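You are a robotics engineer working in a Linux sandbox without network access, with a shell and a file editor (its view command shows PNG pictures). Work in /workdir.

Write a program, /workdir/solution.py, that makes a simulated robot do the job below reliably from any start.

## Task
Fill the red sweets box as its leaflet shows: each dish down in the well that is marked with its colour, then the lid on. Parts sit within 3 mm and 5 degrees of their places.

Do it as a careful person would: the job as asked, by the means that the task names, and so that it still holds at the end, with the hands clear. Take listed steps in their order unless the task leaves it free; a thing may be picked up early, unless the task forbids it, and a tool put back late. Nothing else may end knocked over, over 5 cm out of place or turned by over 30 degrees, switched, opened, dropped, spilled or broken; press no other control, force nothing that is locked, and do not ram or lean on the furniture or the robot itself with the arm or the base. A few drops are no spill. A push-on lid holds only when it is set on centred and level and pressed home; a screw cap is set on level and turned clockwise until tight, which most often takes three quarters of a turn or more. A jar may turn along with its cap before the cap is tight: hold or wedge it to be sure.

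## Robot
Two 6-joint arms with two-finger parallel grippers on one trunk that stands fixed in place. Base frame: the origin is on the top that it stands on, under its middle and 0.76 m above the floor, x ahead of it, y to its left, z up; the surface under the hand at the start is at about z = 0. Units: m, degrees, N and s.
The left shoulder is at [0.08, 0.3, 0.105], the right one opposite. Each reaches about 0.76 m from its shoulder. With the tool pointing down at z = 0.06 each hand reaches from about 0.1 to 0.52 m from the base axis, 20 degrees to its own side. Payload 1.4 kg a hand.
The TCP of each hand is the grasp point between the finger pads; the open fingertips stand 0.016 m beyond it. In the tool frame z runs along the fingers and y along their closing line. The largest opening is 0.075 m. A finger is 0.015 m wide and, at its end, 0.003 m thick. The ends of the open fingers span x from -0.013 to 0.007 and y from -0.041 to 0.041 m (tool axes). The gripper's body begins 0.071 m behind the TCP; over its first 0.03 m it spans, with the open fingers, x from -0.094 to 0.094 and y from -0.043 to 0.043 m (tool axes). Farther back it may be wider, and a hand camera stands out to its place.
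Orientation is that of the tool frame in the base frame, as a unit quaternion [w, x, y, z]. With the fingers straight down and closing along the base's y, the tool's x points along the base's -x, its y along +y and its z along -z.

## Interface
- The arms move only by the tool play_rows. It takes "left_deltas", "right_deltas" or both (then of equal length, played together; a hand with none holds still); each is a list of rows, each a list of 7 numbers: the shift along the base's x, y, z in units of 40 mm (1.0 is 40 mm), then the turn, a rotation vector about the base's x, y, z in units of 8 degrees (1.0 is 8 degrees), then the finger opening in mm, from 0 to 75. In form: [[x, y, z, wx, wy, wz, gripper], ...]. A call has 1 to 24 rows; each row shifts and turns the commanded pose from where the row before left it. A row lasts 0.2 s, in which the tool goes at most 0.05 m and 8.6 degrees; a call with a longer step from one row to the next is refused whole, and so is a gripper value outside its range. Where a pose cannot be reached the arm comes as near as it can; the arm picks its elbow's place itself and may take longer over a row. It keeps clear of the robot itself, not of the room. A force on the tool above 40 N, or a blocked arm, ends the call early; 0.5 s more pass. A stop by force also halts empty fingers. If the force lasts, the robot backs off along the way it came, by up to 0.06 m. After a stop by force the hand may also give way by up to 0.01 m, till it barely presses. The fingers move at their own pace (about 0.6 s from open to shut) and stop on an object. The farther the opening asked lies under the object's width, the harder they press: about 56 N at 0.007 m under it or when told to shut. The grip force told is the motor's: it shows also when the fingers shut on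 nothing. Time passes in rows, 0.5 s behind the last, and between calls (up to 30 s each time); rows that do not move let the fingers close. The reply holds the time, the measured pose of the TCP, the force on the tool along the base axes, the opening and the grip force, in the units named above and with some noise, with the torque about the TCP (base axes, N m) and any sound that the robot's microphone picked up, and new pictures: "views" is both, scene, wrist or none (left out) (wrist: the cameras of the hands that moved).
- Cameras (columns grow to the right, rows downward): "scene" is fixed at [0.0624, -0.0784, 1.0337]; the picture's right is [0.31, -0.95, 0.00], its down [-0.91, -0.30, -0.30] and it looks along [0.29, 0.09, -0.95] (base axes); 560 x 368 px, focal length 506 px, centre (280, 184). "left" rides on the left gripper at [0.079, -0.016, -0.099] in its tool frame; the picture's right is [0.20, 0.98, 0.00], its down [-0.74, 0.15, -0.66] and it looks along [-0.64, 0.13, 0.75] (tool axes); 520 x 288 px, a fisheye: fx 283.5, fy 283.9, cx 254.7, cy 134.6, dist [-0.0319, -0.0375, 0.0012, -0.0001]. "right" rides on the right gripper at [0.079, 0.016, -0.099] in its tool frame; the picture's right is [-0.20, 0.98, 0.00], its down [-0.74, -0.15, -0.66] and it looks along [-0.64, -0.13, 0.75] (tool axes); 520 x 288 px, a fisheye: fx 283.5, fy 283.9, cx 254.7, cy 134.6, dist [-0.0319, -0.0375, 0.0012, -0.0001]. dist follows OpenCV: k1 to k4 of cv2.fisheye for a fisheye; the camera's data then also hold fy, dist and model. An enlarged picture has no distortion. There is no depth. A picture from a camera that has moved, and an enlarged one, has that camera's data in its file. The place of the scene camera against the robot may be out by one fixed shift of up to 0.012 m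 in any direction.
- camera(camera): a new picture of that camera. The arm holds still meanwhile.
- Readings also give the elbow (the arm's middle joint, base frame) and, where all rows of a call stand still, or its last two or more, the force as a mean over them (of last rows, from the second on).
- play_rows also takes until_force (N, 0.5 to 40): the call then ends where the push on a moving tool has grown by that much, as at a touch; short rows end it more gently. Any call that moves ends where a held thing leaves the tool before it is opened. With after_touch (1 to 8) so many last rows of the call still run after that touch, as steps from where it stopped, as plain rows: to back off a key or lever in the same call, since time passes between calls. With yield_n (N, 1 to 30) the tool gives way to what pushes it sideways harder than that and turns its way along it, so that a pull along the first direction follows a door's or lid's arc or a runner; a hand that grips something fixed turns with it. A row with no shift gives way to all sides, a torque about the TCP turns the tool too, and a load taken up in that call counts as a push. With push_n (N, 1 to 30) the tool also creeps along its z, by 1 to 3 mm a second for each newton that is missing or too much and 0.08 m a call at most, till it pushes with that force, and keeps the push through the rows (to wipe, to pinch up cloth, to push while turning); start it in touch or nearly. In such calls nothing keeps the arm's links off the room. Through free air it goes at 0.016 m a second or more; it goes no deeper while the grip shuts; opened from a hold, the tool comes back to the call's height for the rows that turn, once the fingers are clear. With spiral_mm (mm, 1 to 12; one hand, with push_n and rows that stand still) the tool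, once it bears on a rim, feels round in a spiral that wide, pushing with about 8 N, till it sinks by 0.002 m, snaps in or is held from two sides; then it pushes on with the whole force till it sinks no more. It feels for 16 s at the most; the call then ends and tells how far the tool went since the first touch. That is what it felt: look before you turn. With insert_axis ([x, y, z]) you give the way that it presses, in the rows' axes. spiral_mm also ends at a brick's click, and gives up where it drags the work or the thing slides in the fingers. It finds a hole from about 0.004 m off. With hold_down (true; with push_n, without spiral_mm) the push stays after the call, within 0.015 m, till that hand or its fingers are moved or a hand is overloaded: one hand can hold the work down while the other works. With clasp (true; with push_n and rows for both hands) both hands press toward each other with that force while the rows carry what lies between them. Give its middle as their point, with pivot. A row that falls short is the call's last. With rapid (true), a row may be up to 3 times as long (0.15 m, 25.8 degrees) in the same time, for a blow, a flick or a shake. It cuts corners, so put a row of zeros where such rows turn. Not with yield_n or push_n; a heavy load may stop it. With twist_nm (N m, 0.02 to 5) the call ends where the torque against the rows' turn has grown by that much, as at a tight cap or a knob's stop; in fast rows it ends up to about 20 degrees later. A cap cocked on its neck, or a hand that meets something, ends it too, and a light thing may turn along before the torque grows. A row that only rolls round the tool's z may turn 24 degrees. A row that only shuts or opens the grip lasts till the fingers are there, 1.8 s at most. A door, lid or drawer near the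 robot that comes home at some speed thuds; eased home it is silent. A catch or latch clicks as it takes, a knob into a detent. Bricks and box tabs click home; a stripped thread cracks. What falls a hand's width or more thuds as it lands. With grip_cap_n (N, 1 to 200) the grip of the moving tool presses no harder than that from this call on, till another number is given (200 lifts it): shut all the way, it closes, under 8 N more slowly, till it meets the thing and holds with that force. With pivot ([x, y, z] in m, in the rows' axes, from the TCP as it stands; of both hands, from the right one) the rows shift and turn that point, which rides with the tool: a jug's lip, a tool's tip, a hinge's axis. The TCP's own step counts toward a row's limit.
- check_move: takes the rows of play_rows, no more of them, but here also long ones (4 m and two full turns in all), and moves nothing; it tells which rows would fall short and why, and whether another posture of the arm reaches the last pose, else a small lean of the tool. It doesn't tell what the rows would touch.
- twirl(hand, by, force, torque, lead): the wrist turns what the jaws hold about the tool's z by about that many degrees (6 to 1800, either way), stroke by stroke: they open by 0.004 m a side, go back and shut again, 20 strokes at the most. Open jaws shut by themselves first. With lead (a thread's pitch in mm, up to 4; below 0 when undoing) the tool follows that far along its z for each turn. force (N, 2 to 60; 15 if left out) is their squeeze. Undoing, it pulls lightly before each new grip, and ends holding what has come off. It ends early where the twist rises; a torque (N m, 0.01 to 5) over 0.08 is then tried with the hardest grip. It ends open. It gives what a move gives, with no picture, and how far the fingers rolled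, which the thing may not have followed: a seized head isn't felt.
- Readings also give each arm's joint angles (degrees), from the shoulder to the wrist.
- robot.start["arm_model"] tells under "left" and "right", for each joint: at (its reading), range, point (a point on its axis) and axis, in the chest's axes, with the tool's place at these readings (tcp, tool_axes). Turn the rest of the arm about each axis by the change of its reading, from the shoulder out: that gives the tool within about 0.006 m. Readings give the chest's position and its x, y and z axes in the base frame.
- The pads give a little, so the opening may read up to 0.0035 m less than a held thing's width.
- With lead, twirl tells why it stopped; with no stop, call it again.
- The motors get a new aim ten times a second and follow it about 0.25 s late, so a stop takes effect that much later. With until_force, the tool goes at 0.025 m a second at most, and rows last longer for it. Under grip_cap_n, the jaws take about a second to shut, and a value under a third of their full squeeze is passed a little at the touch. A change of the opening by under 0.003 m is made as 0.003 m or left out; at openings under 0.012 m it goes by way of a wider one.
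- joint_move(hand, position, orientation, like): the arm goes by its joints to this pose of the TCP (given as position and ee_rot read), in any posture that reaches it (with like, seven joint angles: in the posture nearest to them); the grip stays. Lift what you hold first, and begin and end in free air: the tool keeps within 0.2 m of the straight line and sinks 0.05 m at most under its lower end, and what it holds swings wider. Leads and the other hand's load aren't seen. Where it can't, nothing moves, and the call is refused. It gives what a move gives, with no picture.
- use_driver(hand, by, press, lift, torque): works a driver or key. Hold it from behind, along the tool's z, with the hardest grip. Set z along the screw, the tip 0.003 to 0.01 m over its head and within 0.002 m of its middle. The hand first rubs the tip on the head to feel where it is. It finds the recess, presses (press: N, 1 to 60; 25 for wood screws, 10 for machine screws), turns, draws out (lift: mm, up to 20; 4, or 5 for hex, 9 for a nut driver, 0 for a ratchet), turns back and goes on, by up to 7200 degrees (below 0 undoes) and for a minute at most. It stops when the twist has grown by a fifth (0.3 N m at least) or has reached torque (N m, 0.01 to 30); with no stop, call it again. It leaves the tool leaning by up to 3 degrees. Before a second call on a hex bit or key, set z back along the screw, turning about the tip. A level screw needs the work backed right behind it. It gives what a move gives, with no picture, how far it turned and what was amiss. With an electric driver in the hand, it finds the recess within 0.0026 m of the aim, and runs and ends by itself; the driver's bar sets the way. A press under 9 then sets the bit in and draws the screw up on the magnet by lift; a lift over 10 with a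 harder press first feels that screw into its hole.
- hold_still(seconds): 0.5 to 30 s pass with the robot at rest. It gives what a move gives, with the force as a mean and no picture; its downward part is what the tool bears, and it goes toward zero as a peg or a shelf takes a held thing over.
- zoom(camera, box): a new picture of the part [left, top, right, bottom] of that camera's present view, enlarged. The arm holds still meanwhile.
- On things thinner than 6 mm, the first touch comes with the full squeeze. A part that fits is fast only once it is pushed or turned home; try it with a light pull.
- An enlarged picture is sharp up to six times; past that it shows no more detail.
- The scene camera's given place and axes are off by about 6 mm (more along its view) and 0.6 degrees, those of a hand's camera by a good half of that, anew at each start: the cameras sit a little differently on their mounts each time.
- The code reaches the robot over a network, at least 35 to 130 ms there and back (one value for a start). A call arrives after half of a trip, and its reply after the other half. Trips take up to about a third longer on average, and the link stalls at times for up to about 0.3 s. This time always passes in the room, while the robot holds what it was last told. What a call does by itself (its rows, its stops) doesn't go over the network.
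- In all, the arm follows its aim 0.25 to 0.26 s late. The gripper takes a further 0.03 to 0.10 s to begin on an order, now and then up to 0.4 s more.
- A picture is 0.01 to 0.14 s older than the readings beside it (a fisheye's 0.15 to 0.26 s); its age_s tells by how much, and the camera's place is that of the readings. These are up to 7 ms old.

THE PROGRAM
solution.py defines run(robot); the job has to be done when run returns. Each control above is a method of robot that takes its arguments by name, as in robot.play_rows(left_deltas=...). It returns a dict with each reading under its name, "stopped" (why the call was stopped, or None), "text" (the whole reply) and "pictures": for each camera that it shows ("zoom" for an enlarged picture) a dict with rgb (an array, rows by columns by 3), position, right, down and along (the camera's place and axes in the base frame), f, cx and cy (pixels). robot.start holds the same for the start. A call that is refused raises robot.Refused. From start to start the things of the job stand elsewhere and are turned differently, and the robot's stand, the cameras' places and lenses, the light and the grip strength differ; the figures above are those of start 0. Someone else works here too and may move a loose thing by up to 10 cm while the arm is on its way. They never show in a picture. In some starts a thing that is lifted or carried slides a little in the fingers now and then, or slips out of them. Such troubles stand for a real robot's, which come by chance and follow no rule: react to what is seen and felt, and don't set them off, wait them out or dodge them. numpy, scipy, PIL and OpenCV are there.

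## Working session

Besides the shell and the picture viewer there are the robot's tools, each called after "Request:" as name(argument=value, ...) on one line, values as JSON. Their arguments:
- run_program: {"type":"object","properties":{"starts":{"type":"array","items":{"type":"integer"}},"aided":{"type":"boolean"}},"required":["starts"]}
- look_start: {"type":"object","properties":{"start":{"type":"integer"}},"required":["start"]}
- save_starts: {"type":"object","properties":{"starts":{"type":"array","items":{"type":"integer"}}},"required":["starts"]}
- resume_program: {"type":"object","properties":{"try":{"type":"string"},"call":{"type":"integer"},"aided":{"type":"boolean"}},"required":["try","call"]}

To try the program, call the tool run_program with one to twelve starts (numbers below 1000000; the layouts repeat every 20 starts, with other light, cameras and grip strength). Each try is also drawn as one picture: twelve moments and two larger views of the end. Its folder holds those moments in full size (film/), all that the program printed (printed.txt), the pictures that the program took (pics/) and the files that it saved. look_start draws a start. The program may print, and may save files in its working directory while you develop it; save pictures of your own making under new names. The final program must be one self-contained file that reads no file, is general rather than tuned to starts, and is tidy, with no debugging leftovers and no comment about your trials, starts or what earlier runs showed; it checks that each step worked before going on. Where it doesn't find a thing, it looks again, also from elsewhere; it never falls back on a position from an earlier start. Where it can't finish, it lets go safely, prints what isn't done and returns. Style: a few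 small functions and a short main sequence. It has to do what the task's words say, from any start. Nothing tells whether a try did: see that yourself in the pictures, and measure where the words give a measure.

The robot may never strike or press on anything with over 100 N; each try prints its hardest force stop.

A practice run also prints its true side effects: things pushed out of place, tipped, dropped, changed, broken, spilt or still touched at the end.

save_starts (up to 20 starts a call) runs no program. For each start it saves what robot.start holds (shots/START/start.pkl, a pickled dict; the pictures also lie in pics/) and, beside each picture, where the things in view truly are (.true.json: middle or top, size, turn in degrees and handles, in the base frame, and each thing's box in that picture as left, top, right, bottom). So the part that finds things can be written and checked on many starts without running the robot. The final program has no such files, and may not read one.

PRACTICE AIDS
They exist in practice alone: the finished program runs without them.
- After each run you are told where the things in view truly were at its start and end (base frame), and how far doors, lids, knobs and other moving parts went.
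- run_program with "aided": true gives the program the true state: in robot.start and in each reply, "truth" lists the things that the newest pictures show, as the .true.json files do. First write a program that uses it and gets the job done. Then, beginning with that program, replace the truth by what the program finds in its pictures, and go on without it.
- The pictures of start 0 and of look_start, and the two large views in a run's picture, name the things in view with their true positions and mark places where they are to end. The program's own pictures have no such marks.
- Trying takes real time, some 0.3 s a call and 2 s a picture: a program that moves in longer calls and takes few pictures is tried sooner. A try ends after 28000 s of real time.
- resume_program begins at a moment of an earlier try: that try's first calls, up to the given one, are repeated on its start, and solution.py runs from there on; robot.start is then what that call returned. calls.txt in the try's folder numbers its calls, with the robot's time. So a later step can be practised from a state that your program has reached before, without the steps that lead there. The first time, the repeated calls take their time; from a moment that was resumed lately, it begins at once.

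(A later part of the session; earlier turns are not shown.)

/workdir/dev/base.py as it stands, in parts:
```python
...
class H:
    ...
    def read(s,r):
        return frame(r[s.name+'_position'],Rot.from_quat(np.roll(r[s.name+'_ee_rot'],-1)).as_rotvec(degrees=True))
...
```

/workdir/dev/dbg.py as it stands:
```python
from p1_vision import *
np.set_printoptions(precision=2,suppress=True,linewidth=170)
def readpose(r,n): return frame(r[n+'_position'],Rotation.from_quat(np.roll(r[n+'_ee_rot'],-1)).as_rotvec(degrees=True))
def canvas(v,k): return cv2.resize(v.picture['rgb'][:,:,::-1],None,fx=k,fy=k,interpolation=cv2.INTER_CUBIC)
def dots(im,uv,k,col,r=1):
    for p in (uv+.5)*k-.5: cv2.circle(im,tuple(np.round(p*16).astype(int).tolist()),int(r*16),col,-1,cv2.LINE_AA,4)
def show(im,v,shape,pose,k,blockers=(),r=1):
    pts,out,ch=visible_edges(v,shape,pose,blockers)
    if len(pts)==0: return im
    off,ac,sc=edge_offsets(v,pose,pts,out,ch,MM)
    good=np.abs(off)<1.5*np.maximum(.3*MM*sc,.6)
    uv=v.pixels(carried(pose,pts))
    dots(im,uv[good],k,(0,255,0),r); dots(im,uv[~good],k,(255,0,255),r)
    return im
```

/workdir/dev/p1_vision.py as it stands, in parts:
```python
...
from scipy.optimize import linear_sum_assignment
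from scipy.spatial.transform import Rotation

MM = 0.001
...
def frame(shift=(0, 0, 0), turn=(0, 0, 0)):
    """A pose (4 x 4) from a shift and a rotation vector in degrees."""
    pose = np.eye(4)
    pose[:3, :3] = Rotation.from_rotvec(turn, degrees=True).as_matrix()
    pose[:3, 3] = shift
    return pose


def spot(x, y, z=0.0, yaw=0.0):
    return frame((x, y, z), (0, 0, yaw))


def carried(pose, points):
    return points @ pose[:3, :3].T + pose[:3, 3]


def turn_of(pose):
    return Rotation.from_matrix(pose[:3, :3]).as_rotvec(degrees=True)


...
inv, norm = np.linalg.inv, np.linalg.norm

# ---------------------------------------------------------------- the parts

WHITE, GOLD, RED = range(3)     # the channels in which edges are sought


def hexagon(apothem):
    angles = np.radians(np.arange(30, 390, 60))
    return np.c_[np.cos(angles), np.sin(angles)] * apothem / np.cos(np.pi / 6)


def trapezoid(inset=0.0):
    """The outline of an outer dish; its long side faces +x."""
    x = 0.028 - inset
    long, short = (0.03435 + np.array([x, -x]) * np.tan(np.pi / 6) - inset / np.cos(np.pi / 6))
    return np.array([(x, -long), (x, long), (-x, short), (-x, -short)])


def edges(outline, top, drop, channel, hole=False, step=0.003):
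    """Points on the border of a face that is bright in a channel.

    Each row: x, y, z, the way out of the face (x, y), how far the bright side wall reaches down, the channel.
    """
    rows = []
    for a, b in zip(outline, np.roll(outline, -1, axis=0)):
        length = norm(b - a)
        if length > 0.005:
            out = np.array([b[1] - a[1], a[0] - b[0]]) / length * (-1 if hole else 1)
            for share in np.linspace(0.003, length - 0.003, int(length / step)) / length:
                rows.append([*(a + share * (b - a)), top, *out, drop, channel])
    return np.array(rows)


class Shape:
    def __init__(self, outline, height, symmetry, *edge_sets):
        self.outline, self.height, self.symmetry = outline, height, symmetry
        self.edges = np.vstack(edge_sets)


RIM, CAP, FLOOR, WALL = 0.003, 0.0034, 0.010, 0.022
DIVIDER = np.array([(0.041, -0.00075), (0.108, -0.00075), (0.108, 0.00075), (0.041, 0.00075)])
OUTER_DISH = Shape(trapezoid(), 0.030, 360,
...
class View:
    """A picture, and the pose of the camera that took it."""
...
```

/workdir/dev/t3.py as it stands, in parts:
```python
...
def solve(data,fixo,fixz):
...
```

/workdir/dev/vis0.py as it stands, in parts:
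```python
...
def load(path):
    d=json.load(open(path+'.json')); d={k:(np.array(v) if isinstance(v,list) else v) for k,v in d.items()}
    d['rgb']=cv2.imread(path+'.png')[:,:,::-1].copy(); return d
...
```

View /workdir/tmp/a.png

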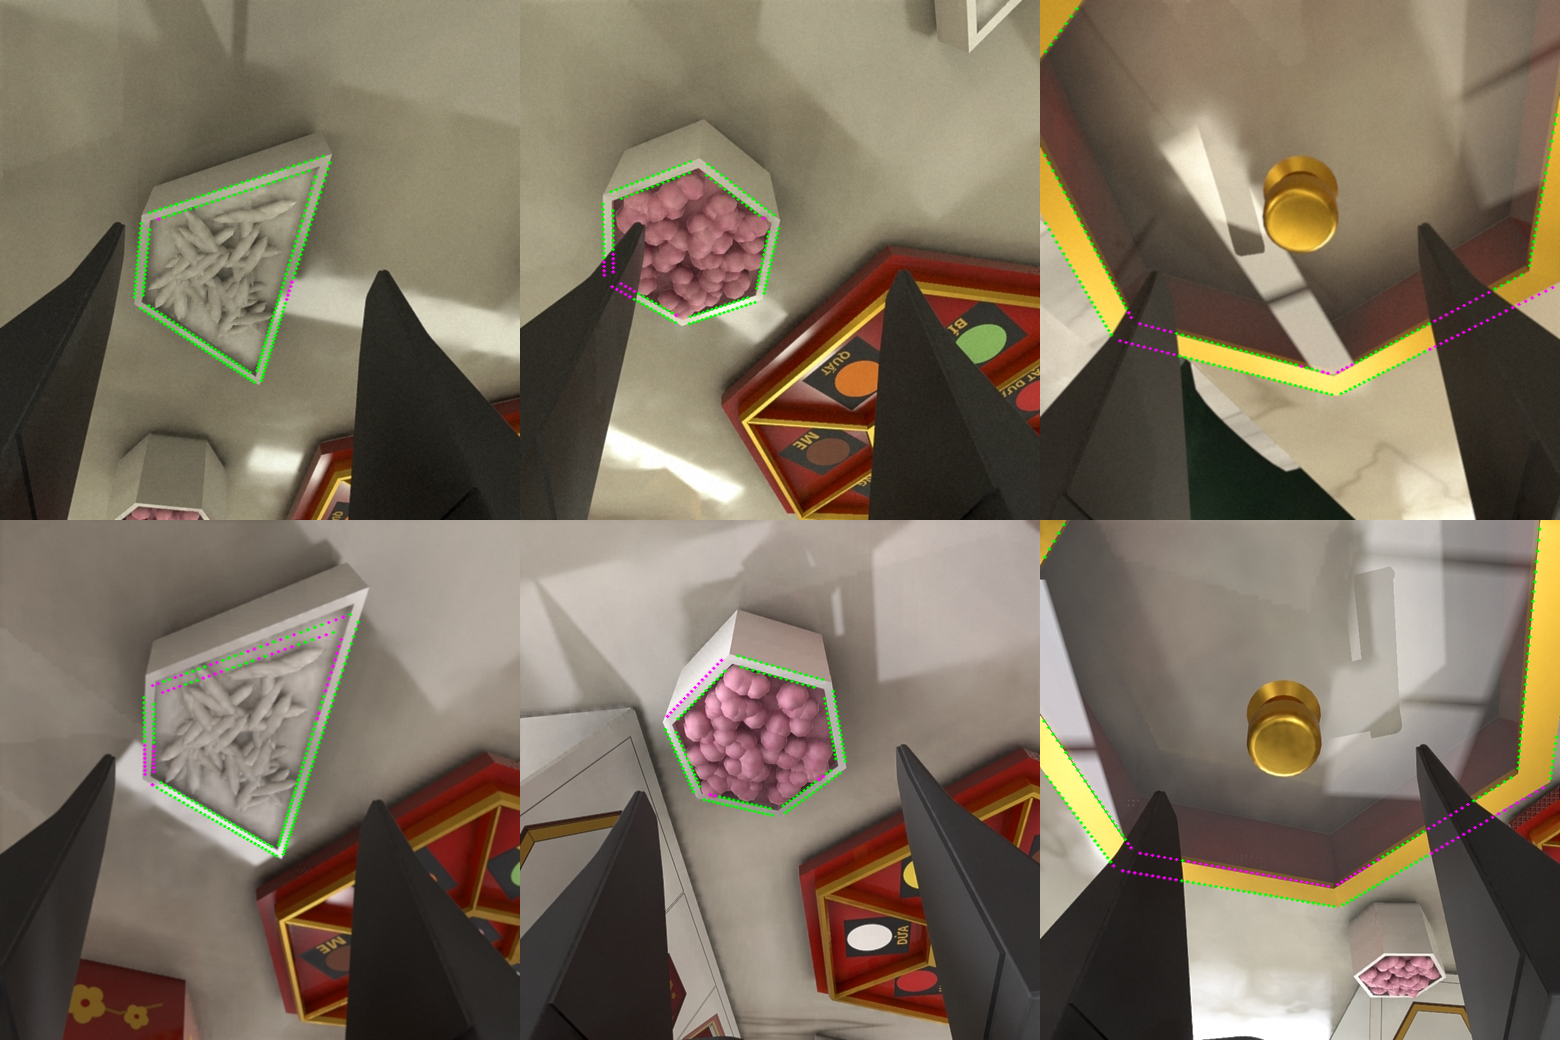

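```bash
cd /workdir
cat > dev/t4.py <<'EOF'
from dbg import *
import pickle
from scipy.optimize import least_squares
L=pickle.load(open('../runs/005_start14/log.pkl','rb'))
r=[r for tag,n,T,r in L if tag=='coconut dish zoom'][0]; r0=[r for tag,n,T,r in L if tag=='coconut dish'][0]
v=View(r['pictures']['zoom']); M=readpose(r0,'right'); print(inv(M)@v.pose)
g=cv2.GaussianBlur(v.rgb[...,1],(0,0),1); m=(g<72).astype(np.uint8); m[:200]=0
cs=sorted(cv2.findContours(m,cv2.RETR_EXTERNAL,cv2.CHAIN_APPROX_NONE)[0],key=len)[-2:]
im=canvas(v,2)
C=inv(M)@v.pose;p=v.picture
for c in cs:
    a=cv2.approxPolyDP(c,1.0,True)[:,0].astype(float)
    dots(im,a,2,(0,255,0),3)
    d=np.c_[(a[:,0]+.5-p['cx'])/p['f'],(a[:,1]+.5-p['cy'])/p['f'],np.ones(len(a))]@C[:3,:3].T
    y=.0375*(1 if a[:,0].mean()>260 else -1)
    X=C[:3,3]+d*((y-C[1,3])/d[:,1])[:,None]
    print(y); print(np.c_[a,X[:,[0,2]]*1000].round(1))
cv2.imwrite('../tmp/a.png',im[400:])
EOF
cd dev; python3 t4.py
```

```text
[[-0.2  -0.74 -0.64  0.08]
 [ 0.98 -0.15 -0.13  0.02]
 [ 0.   -0.66  0.75 -0.1 ]
 [ 0.    0.    0.    1.  ]]
0.0375
[[  382.    225.     12.      5. ]
 [  377.    228.      7.2    11.5]
 [  377.    232.      5.8    11.6]
 [  381.    241.      6.1     6.6]
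 [  379.    246.      2.7     9.4]
 [  381.    246.      4.4     6.8]
 [  382.    250.      3.9     5.6]
 [  384.    251.      5.3     3.1]
 [  383.    253.      3.8     4.4]
 [  378.    253.     -0.7    11. ]
 [  381.    278.     -7.      7.7]
 [  390.    330.    -17.3    -2.9]
 [  411.    422.    -28.4   -25.9]
 [  411.    434.    -33.2   -26.3]
 [  399.    444.    -56.7   -14.1]
 [  399.    446.    -57.8   -14.1]
 [  395.    449.    -67.8    -8.9]
 [  386.    466.   -104.9     6.5]
 [  370.    482.   -211.3    57.6]
 [  367.    489.   -254.9    76. ]
 [  354.    503.   -622.3   248.3]
 [  350.    512.  -1067.2   447. ]
 [  355.    513.   -663.5   252.5]
 [  397.    464.    -72.5   -11.7]
 [  415.    447.    -33.3   -30.2]
 [  417.    450.    -31.9   -31.9]
 [  425.    486.    -35.9   -39.5]
 [  428.    493.    -34.9   -41.8]
 [  425.    501.    -41.8   -40.3]
 [  430.    505.    -37.    -43.8]
 [  431.    512.    -38.4   -44.8]
 [  429.    515.    -42.1   -43.8]
 [  427.    515.    -44.8   -42.5]
 [  430.    519.    -42.4   -44.7]
 [  519.    519.     15.9   -71.6]
 [  519.    344.     37.9   -63.1]
 [  440.    287.     26.4   -38.7]
 [  429.    276.     24.4   -33. ]
 [  387.    226.     15.     -0.7]]
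-0.0375
[[115.  274.    6.6  12.3]
 [109.  273.    9.3   9.1]
 [105.  276.   10.5   6.2]
 [ 84.  308.   13.5 -11. ]
 [ 65.  307.   19.5 -17.6]
 [ 62.  305.   20.6 -18.2]
 [ 39.  304.   26.6 -24.9]
 [ 17.  301.   31.6 -29.9]
 [ 12.  302.   32.5 -31.2]
 [  0.  300.   34.9 -33.5]
 [  0.  352.   29.3 -41.2]
 [ 45.  356.   19.  -32.4]
 [ 47.  358.   18.2 -32.2]
 [ 44.  362.   18.5 -33.6]
 [  0.  358.   28.7 -42. ]
 [  0.  382.   26.3 -45.4]
 [  3.  384.   25.5 -45.2]
 [  0.  386.   25.8 -45.9]
 [  0.  519.   13.2 -63.2]
 [150.  519.  -45.9 -35.8]
 [179.  494.  -67.1 -17.2]
 [143.  491.  -38.  -31.5]
 [144.  485.  -37.9 -29.7]
 [164.  487.  -52.9 -22.3]
 [176.  486.  -63.3 -16.3]
 [141.  448.  -31.6 -21.6]
 [140.  441.  -30.1 -20.2]
 [142.  434.  -30.5 -17.6]
 [189.  487.  -76.8  -9.5]
 [188.  492.  -76.2 -11.7]
 [194.  489.  -82.8  -7.1]
 [207.  478.  -98.8   6.4]
 [208.  457.  -98.1  16.1]
 [206.  453.  -94.7  16. ]
 [200.  447.  -85.7  13.3]
 [193.  434.  -75.3  12.7]
 [189.  431.  -70.2  10.6]
 [180.  417.  -58.7   9. ]
 [171.  407.  -48.8   6.2]
 [171.  405.  -48.6   6.9]
 [167.  401.  -44.5   5.6]
 [161.  390.  -38.1   5.3]
 [158.  388.  -35.5   4. ]
 [157.  384.  -34.2   4.7]
 [154.  382.  -31.7   3.4]
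 [148.  370.  -25.8   3.5]
 [136.  357.  -16.4   0.5]
 [132.  337.  -11.3   4. ]
 [129.  303.   -4.5  12.2]]
```

View /workdir/tmp/a.png

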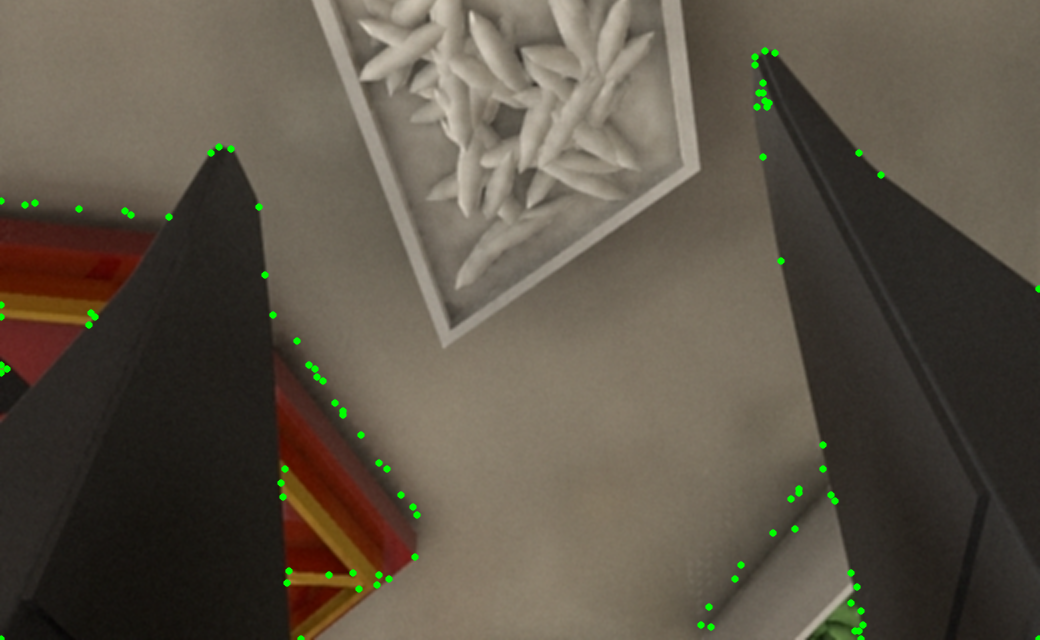

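```bash
cd /workdir/dev; python3 - <<'EOF'
import re
s=open('p1_vision.py').read()
a=s.index('# ---------------------------------------------------------------- the parts')
s=s[:a].replace('from scipy.spatial.transform','from scipy.spatial import ConvexHull\nfrom scipy.spatial.transform')+'''# ---------------------------------------------------------------- the parts

WHITE, GOLD, RED, DARK = range(4)       # the channels in which edges are sought
STRETCH = 0.004                         # an edge is felt this far to both sides of each of its points
RIM, CAP, FLOOR, WALL = 0.0029, 0.003, 0.012, 0.022


def hexagon(apothem):
    angles = np.radians(np.arange(30, 391, 60))
    return np.c_[np.cos(angles), np.sin(angles)] * apothem / np.cos(np.pi / 6)


def trapezoid(inset=0.0):
    """The outline of an outer dish; its long side faces +x."""
    x = 0.028 - inset
    long, short = 0.03435 + np.array([x, -x]) * np.tan(np.pi / 6) - inset / np.cos(np.pi / 6)
    return np.array([(x, -long), (x, long), (-x, short), (-x, -short), (x, -long)])


def edges(path, top, channel, drop=0.0):
    """Points on a level path that has a face on its left which is bright in the channel.

    Each row: x, y, z, the way out of the face (x, y), how far the bright side wall reaches down, the channel.
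    """
    rows = []
    for a, b in zip(path, path[1:]):
        length = norm(b - a)
        for run in np.linspace(STRETCH, length - STRETCH, int(length / STRETCH) - 1):
            rows.append([*(a + (b - a) * run / length), top, (b - a)[1] / length, (a - b)[0] / length, drop, channel])
    return np.array(rows)


def prism(outline, height):
    return ConvexHull([(x, y, z) for x, y in outline for z in (0, height)]).equations


class Shape:
    """A part: its outline, its height, the turn after which it looks the same, and the edges to know it by."""

    def __init__(self, outline, height, symmetry, *edge_sets):
        self.outline, self.height, self.symmetry = outline, height, symmetry
        self.edges, self.body = np.vstack(edge_sets), prism(outline, height)


DIVIDER = np.array([(0.041, -0.00075), (0.109, -0.00075), (0.109, 0.00075), (0.041, 0.00075)])
OUTER_DISH = Shape(trapezoid(), 0.030, 360, edges(trapezoid(), 0.030, WHITE), edges(trapezoid(RIM)[::-1], 0.030, WHITE))
MIDDLE_DISH = Shape(hexagon(0.028), 0.046, 60,
                    edges(hexagon(0.028), 0.046, WHITE), edges(hexagon(0.028 - RIM)[::-1], 0.046, WHITE))
BOX = Shape(hexagon(0.097), WALL, 60,
            *[edges(path, WALL, GOLD, CAP) for path in (hexagon(0.097), hexagon(0.095)[::-1],
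                                                        hexagon(0.035), hexagon(0.030)[::-1])],
            *[edges(side @ spot(0, 0, 0, yaw)[:2, :2].T, WALL, GOLD, CAP)
              for yaw in range(30, 390, 60) for side in (DIVIDER[:2], DIVIDER[2:])])
LID = Shape(hexagon(0.103), 0.055, 60, edges(hexagon(0.103), 0.055, GOLD), edges(hexagon(0.0893)[::-1], 0.055, GOLD))


# ---------------------------------------------------------------- seeing

class View:
    """A picture, the pose of the camera that took it, and the bodies (planes, pose) known to be in the way."""

    def __init__(self, picture):
        self.picture, self.blockers = picture, []
        self.pose = frame(picture["position"], turn_of(np.array([picture[a] for a in ("right", "down", "along")]).T))
        self.rgb = picture["rgb"].astype(np.float32)
        r, g, b = cv2.split(cv2.GaussianBlur(self.rgb, (0, 0), 0.6))
        self.channels = cv2.merge([np.minimum(g, b), g - b, r - g, -r])

    def pixels(self, points):
        x, y, z = np.moveaxis((points - self.pose[:3, 3]) @ self.pose[:3, :3], -1, 0)
        p = self.picture
        if p.get("model") == "fisheye":
            radius = np.hypot(x, y) + 1e-12
            angle = np.minimum(np.arctan2(radius, z), 1.3)
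            scale = angle * np.polyval([*p["dist"][::-1], 1], angle ** 2) / radius
        else:
            scale = 1 / np.maximum(z, 1e-3)
        return np.stack([p["f"] * x * scale + p["cx"], p.get("fy", p["f"]) * y * scale + p["cy"]], -1) - 0.5

    def within(self, pixels, border=3):
        return np.all((pixels > border) & (pixels < np.array(self.rgb.shape[1::-1]) - 1 - border), axis=-1)

    def shows(self, points, others=()):
        """Which of the points lie in the picture and behind no known body."""
        seen = self.within(self.pixels(points))
        for planes, pose in [*self.blockers, *others]:
            near, far = (carried(inv(pose), p) @ planes[:, :3].T + planes[:, 3] - MM for p in (points, self.pose[:3, 3]))
            cross = near / (near - far + 1e-12)
            seen &= np.where(near > far, cross, 0).max(axis=1) >= np.where(near < far, cross, 1).min(axis=1).clip(0, 1)
        return seen


def sampled(image, pixels):
    return cv2.remap(image, pixels.astype(np.float32), None, cv2.INTER_LINEAR, borderMode=cv2.BORDER_REPLICATE)


def visible_edges(view, shape, pose):
    """The shape's edge points in view: their places and outward directions in its frame, and their channels."""
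    points, channel = shape.edges[:, :3].copy(), shape.edges[:, 6].astype(int)
    out = np.c_[shape.edges[:, 3:5], np.zeros(len(points))]
    facing = np.sum((carried(inv(pose), view.pose[:3, 3]) - points) * out, axis=1) > 0
    points[:, 2] -= facing * shape.edges[:, 5]
    seen = view.shows(carried(pose, points))
    return points[seen], out[seen], channel[seen]


def edge_offsets(view, pose, points, out, channel, reach):
    """How far (pixels) the picture's edges lie from the points, along which directions, and pixels a metre."""
    at = view.pixels(carried(pose, points))
    along, outward = (view.pixels(carried(pose, points + STRETCH * d)) - at for d in (np.cross(out, (0, 0, 1)), out))
    scale = np.maximum(norm(along, axis=1), norm(outward, axis=1)) / STRETCH
    across = along[:, ::-1] * (1, -1) / norm(along, axis=1)[:, None]
    across *= np.sign(np.sum(across * outward, axis=1))[:, None]
    spread = np.linspace(-1, 1, 33)
    steps = spread * np.maximum(reach * scale, 2.5)[:, None]
    line = at[:, None] + steps[..., None] * across[:, None]
    falls = [(sampled(view.channels, line + (run * along - 0.75 * across)[:, None])
              - sampled(view.channels, line + (run * along + 0.75 * across)[:, None]))[np.arange(len(at)), :, channel]
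             for run in np.linspace(-0.9, 0.9, 7)]
    fall = np.mean(falls, axis=0) - 0.5 * np.std(falls, axis=0)
    before, middle, after = fall[:, :-2], fall[:, 1:-1], fall[:, 2:]
    worth = (middle >= before) * (middle > after) * (middle > 1.5) * middle * np.exp(-spread[1:-1] ** 2)
    summit = steps[:, 1:-1] + steps[:, 17:18] * (after - before) / np.maximum(4 * middle - 2 * after - 2 * before, 1e-6)
    return np.where(worth.any(axis=1), summit[np.arange(len(at)), worth.argmax(axis=1)], np.nan), across, scale


def fit(view, shape, pose, doubt, reaches=(5, 4, 3, 2, 1.5, 1)):
    """Draws the shape's edges onto those in the picture. Gives its pose and the share of edge points that agree.

    doubt: how far the first pose may be out along (m) and about (degrees) its axes.
    """
    first, share = pose, 0.0
    stiffness = np.r_[doubt, 0.4] ** -2.0       # the seventh unknown is how much blur widens bright lines (pixels)
    units = np.r_[[0.1 * MM] * 3, [0.1] * 3]
    nudges = [frame(n[:3], n[3:]) for n in np.diag(units)]
    for reach in reaches:
        points, out, channel = visible_edges(view, shape, pose)
        if len(points) < 16:
            return pose, 0.0
        offset, across, scale = edge_offsets(view, pose, points, out, channel, reach * MM)
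        at = view.pixels(carried(pose, points))
        moves = [np.sum((view.pixels(carried(pose @ n, points)) - at) * across, axis=1) for n in nudges]
        slope = np.c_[np.transpose(moves) / units, np.ones(len(at))]
        found, offset = np.isfinite(offset), np.nan_to_num(offset)
        drift = np.r_[(inv(first) @ pose)[:3, 3], turn_of(inv(first) @ pose), 0]
        width, step = np.maximum(0.3 * reach * MM * scale, 0.6), np.zeros(7)
        for _ in range(5):
            weight = 0.3 * found / (width * (1 + ((offset - slope @ step) / width) ** 2)) ** 2
            step = np.linalg.solve(slope.T * weight @ slope + np.diag(stiffness),
                                   slope.T * weight @ offset - stiffness * drift)
        pose = pose @ frame(step[:3], step[3:6])
        share = np.mean(found & (np.abs(offset - slope @ step) < 1.3 * width))
    return pose, share


def straight_lines(view, plane, channel, half, cell):
    """The picture laid onto a plane, as a field of edge directions (doubled angles) of 2 * half + 1 cells square."""
    axis = (np.arange(4 * half + 2) - 2 * half - 0.5) * cell / 2
    x, y = np.meshgrid(axis, axis)
    pixels = view.pixels(carried(plane, np.dstack([x, y, 0 * x])))
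    grain = np.clip(norm(pixels[2 * half, 2 * half] - pixels[2 * half + 1, 2 * half + 1]), 0.5, 10)
    plan = sampled(cv2.GaussianBlur(view.channels[..., channel], (0, 0), 0.3 * grain), pixels)
    slope = (cv2.Sobel(plan, -1, 1, 0) + 1j * cv2.Sobel(plan, -1, 0, 1)) / 8 * view.within(pixels)
    lines = slope ** 2 / (np.abs(slope) ** 2 + 9)
    lines = np.dstack([lines.real, lines.imag]).astype(np.float32)
    return cv2.GaussianBlur(cv2.resize(lines, None, fx=0.5, fy=0.5, interpolation=cv2.INTER_AREA), (0, 0), 0.8)


def candidates(view, shape, guess, reach, swing, count, cell=0.002):
    """The poses within reach (m) and swing (degrees) of the guess where the picture has edges like the shape's."""
    half, span = int(norm(shape.edges[:, :2], axis=1).max() / cell) + 2, int(reach / cell)
    swing = min(swing, shape.symmetry / 2)
    yaws = np.linspace(-swing, swing, int(swing * half / 40) + 3)
    scores = np.zeros((len(yaws), 2 * span + 1, 2 * span + 1), np.float32)
    for top, channel in np.unique(shape.edges[:, (2, 6)], axis=0):
        x, y, _, out_x, out_y = shape.edges[shape.edges[:, 2] == top, :5].T
        lines = straight_lines(view, guess @ spot(0, 0, top), int(channel), half + span, cell)
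        for score, turn in zip(scores, np.exp(1j * np.radians(yaws))):
            at, way = (x + 1j * y) * turn / cell, ((out_x + 1j * out_y) * turn) ** 2
            stencil = np.zeros((2 * half + 1, 2 * half + 1, 2), np.float32)
            np.add.at(stencil, (np.rint(at.imag).astype(int) + half, np.rint(at.real).astype(int) + half),
                      np.c_[way.real, way.imag])
            score += cv2.matchTemplate(lines, stencil, cv2.TM_CCORR)
    score, which, poses = scores.max(axis=0), scores.argmax(axis=0), []
    for _ in range(count):
        row, column = np.unravel_index(score.argmax(), score.shape)
        poses.append(guess @ spot((column - span) * cell, (row - span) * cell, 0, yaws[which[row, column]]))
        cv2.circle(score, (int(column), int(row)), 2, float(scores.min()), -1)
    return poses


def locate(view, shape, guess, reach, swing, height=0.005, tilt=2.0, count=4):
    """The poses near the guess at which the shape fits the picture, each with its share of agreement, best first."""
    doubt = (0.01, 0.01, height, tilt, tilt, 5.0)
    fits = [fit(view, shape, pose, doubt) for pose in candidates(view, shape, guess, reach, swing, count)]
    fits.sort(key=lambda f: -f[1])
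    return [fit(view, shape, fits[0][0], doubt, reaches=(3, 2, 1, 1))] + fits[1:]
'''
open('p1_vision.py','w').write(s)
s=open('dbg.py').read().replace('visible_edges(v,shape,pose,blockers)','visible_edges(v,shape,pose)').replace(',blockers=()','')
s=s.replace('good=np.abs(off)<1.5','good=np.abs(off-np.clip(np.nanmedian(off),-1,1))<1.3')
open('dbg.py','w').write(s)
EOF
cat > t5.py <<'EOF'
from dbg import *
import pickle
L=pickle.load(open('../runs/005_start14/log.pkl','rb'))
r=[r for tag,n,T,r in L if tag=='coconut dish zoom'][0]; r0=[r for tag,n,T,r in L if tag=='coconut dish'][0]
v=View(r['pictures']['zoom']); M=readpose(r0,'right'); C=inv(M)@v.pose;p=v.picture
FF=frame(turn=(90,0,0))  # shape x=tool x, y=tool z, z=-tool y
def back(pts,y):
    a=(np.array(pts,float)+[0,400]+.5)/2
    d=np.c_[(a[:,0]-p['cx'])/p['f'],(a[:,1]-p['cy'])/p['f'],np.ones(len(a))]@C[:3,:3].T
    return (C[:3,3]+d*((y-C[1,3])/d[:,1])[:,None])[:,[0,2]]
lines=[(.0375,back([(754,62),(755,107)],.0375)),(.0375,back([(755,107),(823,445)],.0375)),(.043,back([(1039,288),(878,172),(775,52)],.043)),
 (-.0375,back([(232,149),(259,207),(283,490)],-.0375)),(-.043,back([(0,420),(125,280),(211,153)],-.043))]
def shape(lines,side): return Shape(hexagon(.01),1,360,*[edges(l,y*side,DARK) for y,l in lines if norm(l[0]-l[-1])>.0085])
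for y,l in lines: print(y,(l*1000).round(1).tolist())
ims=[]
res={'left':[],'right':[]}
for s in range(20):
    d=pickle.load(open(f'../shots/{s}/start.pkl','rb'))
    for n,side in (('left',1),('right',-1)):
        v=View(d['pictures'][n]); M=readpose(d,n); S=shape(lines,side)
        P,sh=fit(v,S,M@FF,(.004,)*3+(.3,)*3,reaches=(8,8,6,5,4,3,2,1.5,1))
        res[n].append([*(inv(M)@P)[:3,3]*1000,sh])
        if s<3: ims.append(show(canvas(v,1.5),v,S,P,1.5)[60:400,100:680])
for n in res: a=np.array(res[n]); print(n,a.mean(0),a.std(0),a.min(0),a.max(0))
cv2.imwrite('../tmp/a.png',np.vstack([np.hstack(ims[0::2]),np.hstack(ims[1::2])]))
EOF
python3 t5.py
```

```text
0.0375 [[6.0, 11.9], [-1.5, 12.1]]
0.0375 [[-1.5, 12.1], [-28.2, -26.1]]
0.043 [[27.6, -54.0], [12.7, -22.4], [-1.0, 24.4]]
-0.0375 [[6.3, 12.6], [-4.7, 12.3], [-31.3, -20.7]]
-0.043 [[18.0, -44.2], [9.9, -17.4], [3.5, 16.9]]
left [-1.4  -0.77  1.18  0.79] [2.21 2.71 2.86 0.09] [-5.87 -7.38 -4.89  0.67] [3.08 3.52 6.58 0.98]
right [-1.34  0.08  1.97  0.81] [2.64 1.93 2.32 0.15] [-6.43 -3.82 -3.78  0.45] [3.51 2.65 5.54 1.  ]
```

View /workdir/tmp/a.png

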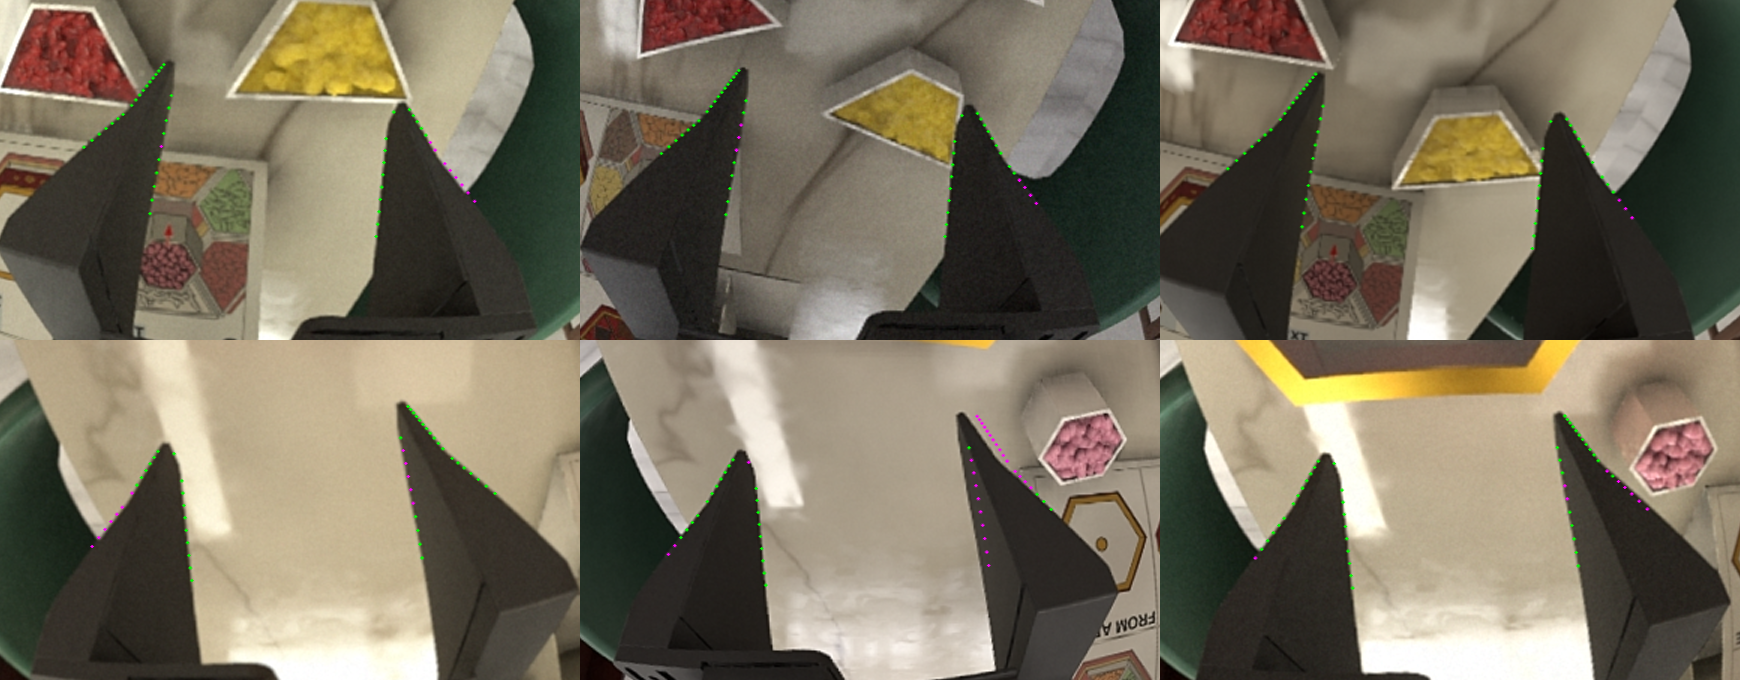

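```bash
cd /workdir/dev; cat > t6.py <<'EOF'
from dbg import *
import pickle,time
rng=np.random.default_rng(0)
def corner_err(shp,A,B):
    P=np.array([(x,y,z) for x,y in shp.outline for z in (0,shp.height)])
    return norm(carried(A,P)-carried(B,P),axis=1).max()*1000
t0=time.time();N=0
for s in (0,3,8,14):
    L=pickle.load(open(f'../runs/005_start{s}/log.pkl','rb'))
    tr={t['name']:t for r in L[:6] for t in r[3].get('truth',[])}
    for i,(tag,n,T,r) in enumerate(L):
        if tag.endswith(' zoom'):
            t=tr[tag[:-5]]; vz=View(r['pictures']['zoom']); vr=View(L[i-1][3]['pictures'][n])
            shp=LID if 'lid' in tag else MIDDLE_DISH if 'lotus' in tag else OUTER_DISH
            G=spot(*t['centre'][:2],0,t['yaw']+90)
            P,sh=locate(vz,shp,G,.03,12,.01,5)[0]; P,sh=locate(vz,shp,P,.01,5,.01,5)[0]
            out=[]
            for v in (vz,vr):
                es=[]
                for k in range(5):
                    Q,q=locate(v,shp,P@frame(rng.normal(size=3)*[.006,.006,.003],rng.normal(size=3)*[1.5,1.5,3]),.03,12)[0]; N+=1
                    es.append((corner_err(shp,P,Q),q))
                es=np.array(es); out.append(f'err {np.median(es[:,0]):.2f} max {es[:,0].max():.2f} sh {es[:,1].min():.2f}')
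            if s==8 or 'coco' in tag or 'lid' in tag or max(es[:,0])>1: print(s,tag[:12],f'{sh:.2f}',' | '.join(out))
print((time.time()-t0)/N)
EOF
python3 t6.py; cat > t7.py <<'EOF'
from dbg import *
import pickle,json
F={}
def feat(v,P,z,pts):
    c=np.median(sampled(v.rgb,v.pixels(carried(P,np.c_[pts,np.full(len(pts),z)]))[None])[0],axis=0)
    px=v.rgb[::4,::4].reshape(-1,3); g=px[(px.min(1)>.7*px.max(1))&(px.max(1)>80)&(px.max(1)<235)]
    w=np.median(g,axis=0)
    return np.log((c+10)/(w+10))
g=np.mgrid[-1:1:7j,-1:1:7j].reshape(2,-1).T
for s in range(20):
    d=pickle.load(open(f'../shots/{s}/start.pkl','rb'))
    v=View(d['pictures']['scene'])
    for t in json.load(open(f'../shots/{s}/pics/000_scene.true.json'))['things']:
        G=spot(*t['centre'][:2],0,t['yaw']+90)
        if 'dish' in t['name']:
            shp=MIDDLE_DISH if 'lotus' in t['name'] else OUTER_DISH
            P,sh=locate(v,shp,G,.02,5)[0]
            if sh>.7: F.setdefault(t['name'],[]).append(feat(v,P,shp.height,g*.015))
        if 'base' in t['name'] and s not in (3,8,15):
            P,sh=locate(v,BOX,G,.02,5)[0]
            for k in range(6): F.setdefault(f'label{k}',[]).append(feat(v,P@spot(0,0,0,60*k)@spot(.065,0),FLOOR,g*.004))
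            F.setdefault('labelc',[]).append(feat(v,P,FLOOR,g*.004))
for s in (0,3,8,14):
    L=pickle.load(open(f'../runs/005_start{s}/log.pkl','rb'))
    tr={t['name']:t for r in L[:6] for t in r[3].get('truth',[])}
    for i,(tag,n,T,r) in enumerate(L):
        if tag.endswith('dish'):
            t=tr[tag]; v=View(r['pictures'][n]); shp=MIDDLE_DISH if 'lotus' in tag else OUTER_DISH
            P,sh=locate(v,shp,spot(*t['centre'][:2],0,t['yaw']+90),.03,12,.01,5)[0]
            F.setdefault(tag+' wrist',[]).append(feat(v,P,shp.height,g*.015))
for k,a in sorted(F.items()):
    a=np.array(a); b=np.c_[a[:,0]-a[:,1],a[:,1]-a[:,2],a[:,0]]
    print(f'{k:24}',len(a),b.mean(0),b.std(0),b.min(0),b.max(0))
EOF
python3 t7.py
```

```text
0 coconut dish 0.97 err 0.02 max 0.06 sh 0.97 | err 0.96 max 1.12 sh 0.97
0 tamarind dis 1.00 err 0.15 max 0.27 sh 1.00 | err 1.07 max 3.39 sh 0.97
0 lotus seed d 0.91 err 0.04 max 0.16 sh 0.91 | err 0.88 max 1.09 sh 0.88
0 sweets box l 0.84 err 0.03 max 0.06 sh 0.84 | err 0.96 max 1.01 sh 0.86
3 coconut dish 0.97 err 0.08 max 0.10 sh 0.97 | err 0.57 max 0.89 sh 0.94
3 melon seed d 0.97 err 0.02 max 0.08 sh 0.97 | err 1.19 max 1.27 sh 0.97
3 sweets box l 0.87 err 0.04 max 0.07 sh 0.87 | err 0.83 max 0.84 sh 0.90
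8 coconut dish 0.97 err 0.03 max 0.05 sh 0.97 | err 0.68 max 0.73 sh 0.97
8 melon seed d 0.96 err 0.05 max 0.10 sh 0.96 | err 0.58 max 0.65 sh 0.96
8 winter melon 0.92 err 0.03 max 0.08 sh 0.92 | err 1.04 max 1.13 sh 0.99
8 kumquat dish 1.00 err 0.04 max 0.09 sh 1.00 | err 0.71 max 0.82 sh 1.00
8 tamarind dis 0.97 err 0.15 max 0.57 sh 0.97 | err 1.09 max 1.51 sh 0.98
8 ginger dish  0.94 err 0.21 max 1.76 sh 0.94 | err 1.58 max 2.17 sh 0.95
8 lotus seed d 0.91 err 0.03 max 0.04 sh 0.91 | err 0.48 max 0.58 sh 0.88
8 sweets box l 0.86 err 0.07 max 0.08 sh 0.86 | err 0.67 max 0.67 sh 0.87
14 tamarind dis 0.97 err 0.16 max 0.77 sh 0.97 | err 1.69 max 2.67 sh 0.98
14 ginger dish  0.94 err 0.43 max 2.73 sh 0.94 | err 0.95 max 1.75 sh 0.96
14 coconut dish 1.00 err 0.02 max 0.12 sh 1.00 | err 0.83 max 0.86 sh 0.96
14 sweets box l 0.82 err 0.05 max 0.07 sh 0.82 | err 0.75 max 0.78 sh 0.86
0.10189455191294353
coconut dish             14 [-0.01 -0.01  0.15] [0.01 0.01 0.05] [-0.03 -0.03  0.04] [0.   0.   0.22]
coconut dish wrist       4 [-0.02 -0.04  0.07] [0.01 0.01 0.06] [-0.03 -0.05 -0.01] [-0.01 -0.03  0.15]
ginger dish              3 [ 0.07  0.59 -0.23] [0.06 0.32 0.57] [-0.    0.14 -1.02] [0.12 0.88 0.28]
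ginger dish wrist        4 [0.11 0.83 0.16] [0.01 0.03 0.06] [0.1  0.78 0.12] [0.12 0.85 0.26]
kumquat dish             19 [0.57 0.7  0.11] [0.02 0.05 0.06] [ 0.54  0.6  -0.04] [0.6  0.81 0.21]
kumquat dish wrist       4 [0.57 0.65 0.1 ] [0.02 0.04 0.06] [0.55 0.6  0.02] [0.6  0.71 0.18]
label0                   17 [-0.01 -0.02  0.26] [0.01 0.01 0.06] [-0.03 -0.05  0.14] [0.   0.01 0.33]
label1                   17 [ 1.04 -0.01  0.  ] [0.08 0.02 0.06] [ 0.88 -0.03 -0.1 ] [1.22 0.01 0.07]
label2                   17 [-0.29  0.47 -0.22] [0.02 0.03 0.06] [-0.32  0.44 -0.35] [-0.26  0.53 -0.13]
label3                   17 [0.51 0.82 0.24] [0.02 0.08 0.05] [0.48 0.67 0.11] [0.55 1.05 0.31]
label4                   17 [ 0.37  0.18 -0.48] [0.03 0.03 0.07] [ 0.31  0.15 -0.69] [ 0.42  0.25 -0.37]
label5                   17 [0.08 0.84 0.23] [0.01 0.05 0.06] [0.06 0.76 0.08] [0.1  0.94 0.29]
labelc                   17 [ 0.29 -0.15  0.2 ] [0.02 0.01 0.06] [ 0.27 -0.18  0.08] [ 0.32 -0.12  0.28]
lotus seed dish          17 [ 0.36 -0.17  0.1 ] [0.03 0.02 0.09] [ 0.29 -0.2  -0.08] [ 0.42 -0.13  0.36]
lotus seed dish wrist    4 [ 0.37 -0.21 -0.08] [0.02 0.   0.04] [ 0.35 -0.21 -0.12] [ 0.39 -0.2  -0.01]
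melon seed dish          20 [ 0.89 -0.02 -0.31] [0.05 0.02 0.06] [ 0.74 -0.05 -0.45] [ 1.    0.02 -0.22]
melon seed dish wrist    4 [ 0.87 -0.05 -0.33] [0.02 0.02 0.05] [ 0.84 -0.06 -0.4 ] [ 0.89 -0.02 -0.27]
tamarind dish            19 [ 0.32  0.14 -0.75] [0.02 0.03 0.08] [ 0.27  0.09 -0.84] [ 0.39  0.25 -0.51]
tamarind dish wrist      4 [ 0.32  0.11 -0.69] [0.03 0.03 0.02] [ 0.29  0.08 -0.72] [ 0.36  0.16 -0.66]
winter melon dish        15 [-0.33  0.48 -0.58] [0.02 0.03 0.09] [-0.36  0.43 -0.72] [-0.3   0.52 -0.32]
winter melon dish wrist  2 [-0.33  0.47 -0.61] [0.01 0.02 0.04] [-0.34  0.44 -0.65] [-0.33  0.49 -0.57]
```

```bash
cd /workdir/dev; cat > t8.py <<'EOF'
from dbg import *
import pickle,time
rng=np.random.default_rng(0)
ims=[]
for s,name in ((14,'ginger dish'),(0,'tamarind dish'),(3,'melon seed dish')):
    L=pickle.load(open(f'../runs/005_start{s}/log.pkl','rb'))
    tr={t['name']:t for r in L[:6] for t in r[3].get('truth',[])}
    i=[i for i,l in enumerate(L) if l[0]==name][0]; n=L[i][1]
    vz=View(L[i+1][3]['pictures']['zoom']); vr=View(L[i][3]['pictures'][n]); t=tr[name]; shp=OUTER_DISH
    print(vz.picture['position'],vr.picture['position'],vr.picture['age_s'])
    G=spot(*t['centre'][:2],0,t['yaw']+90)
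    P,sh=locate(vz,shp,G,.03,12,.01,5)[0]; P,sh=locate(vz,shp,P,.01,5,.01,5)[0]
    for v in (vz,vr):
      for k in range(4):
        Q,q=locate(v,shp,P@frame(rng.normal(size=3)*[.006,.006,.003],rng.normal(size=3)*[1.5,1.5,3]),.03,12)[0]
        D=inv(v.pose)@Q@spot(0,0,.03); D0=inv(v.pose)@P@spot(0,0,.03)
        print(s,round(q,2),(D-D0)[:3,3]*1000,turn_of(inv(P)@Q))
    c=vz.pixels(carried(P,np.array([0,0,.03])))
    k=2; im=show(canvas(vz,k),vz,shp,P,k,r=1); x,y=(c*k).astype(int); im=cv2.copyMakeBorder(im,400,400,400,400,0)
    ims.append(im[y+400-400:y+400+300,x+400-250:x+400+280])
cv2.imwrite('../tmp/a.png',np.hstack(ims))
EOF
python3 t8.py
```

```text
[0.44 0.28 0.17] [0.44 0.28 0.17] 0.214
14 0.94 [ 0.01  0.01 -0.02] [-0.04 -0.06 -0.01]
14 0.94 [ 0.02  0.04 -0.07] [-0.11 -0.13 -0.01]
14 0.94 [ 0.01  0.03 -0.05] [-0.07 -0.1  -0.01]
14 0.94 [-0.03 -0.08  0.14] [0.19 0.2  0.03]
14 0.96 [-0.12 -0.28  0.25] [-0.15 -0.19 -0.03]
14 0.96 [-0.18 -0.42  0.49] [0.21 0.28 0.03]
14 0.96 [-0.14 -0.34  0.35] [-0.01 -0.01 -0.01]
14 0.96 [-0.18 -0.44  0.48] [0.26 0.42 0.05]
[0.3  0.28 0.17] [0.3  0.28 0.17] 0.229
0 1.0 [ 0.01  0.02 -0.04] [-0.04 -0.05 -0.  ]
0 1.0 [ 0.    0.01 -0.02] [-0.02 -0.05 -0.  ]
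0 1.0 [ 0.    0.01 -0.02] [-0.03 -0.02  0.  ]
0 1.0 [ 0.01  0.03 -0.06] [-0.08 -0.1  -0.01]
0 0.97 [-0.02 -0.23  0.24] [-0.21 -0.33 -0.04]
0 0.97 [-0.04 -0.3   0.41] [-0.01 -0.12 -0.04]
0 0.97 [-0.08 -0.39  0.62] [ 0.24  0.12 -0.01]
0 0.97 [-0.06 -0.33  0.47] [ 0.07 -0.01 -0.02]
[0.42 0.28 0.17] [0.42 0.28 0.17] 0.219
3 0.97 [ 0.01 -0.    0.  ] [-0.03  0.05 -0.01]
3 0.97 [-0. -0.  0.] [ 0.   -0.02  0.  ]
3 0.97 [-0.  0.  0.] [ 0.   -0.01  0.  ]
3 0.97 [ 0.    0.   -0.01] [-0.01  0.03 -0.01]
3 0.97 [-0.59 -0.66  0.35] [ 0.08  0.18 -0.06]
3 0.97 [-0.61 -0.66  0.38] [ 0.11  0.05 -0.04]
3 0.97 [-0.58 -0.66  0.33] [ 0.08  0.29 -0.08]
3 0.97 [-0.59 -0.66  0.34] [ 0.09  0.18 -0.06]
```

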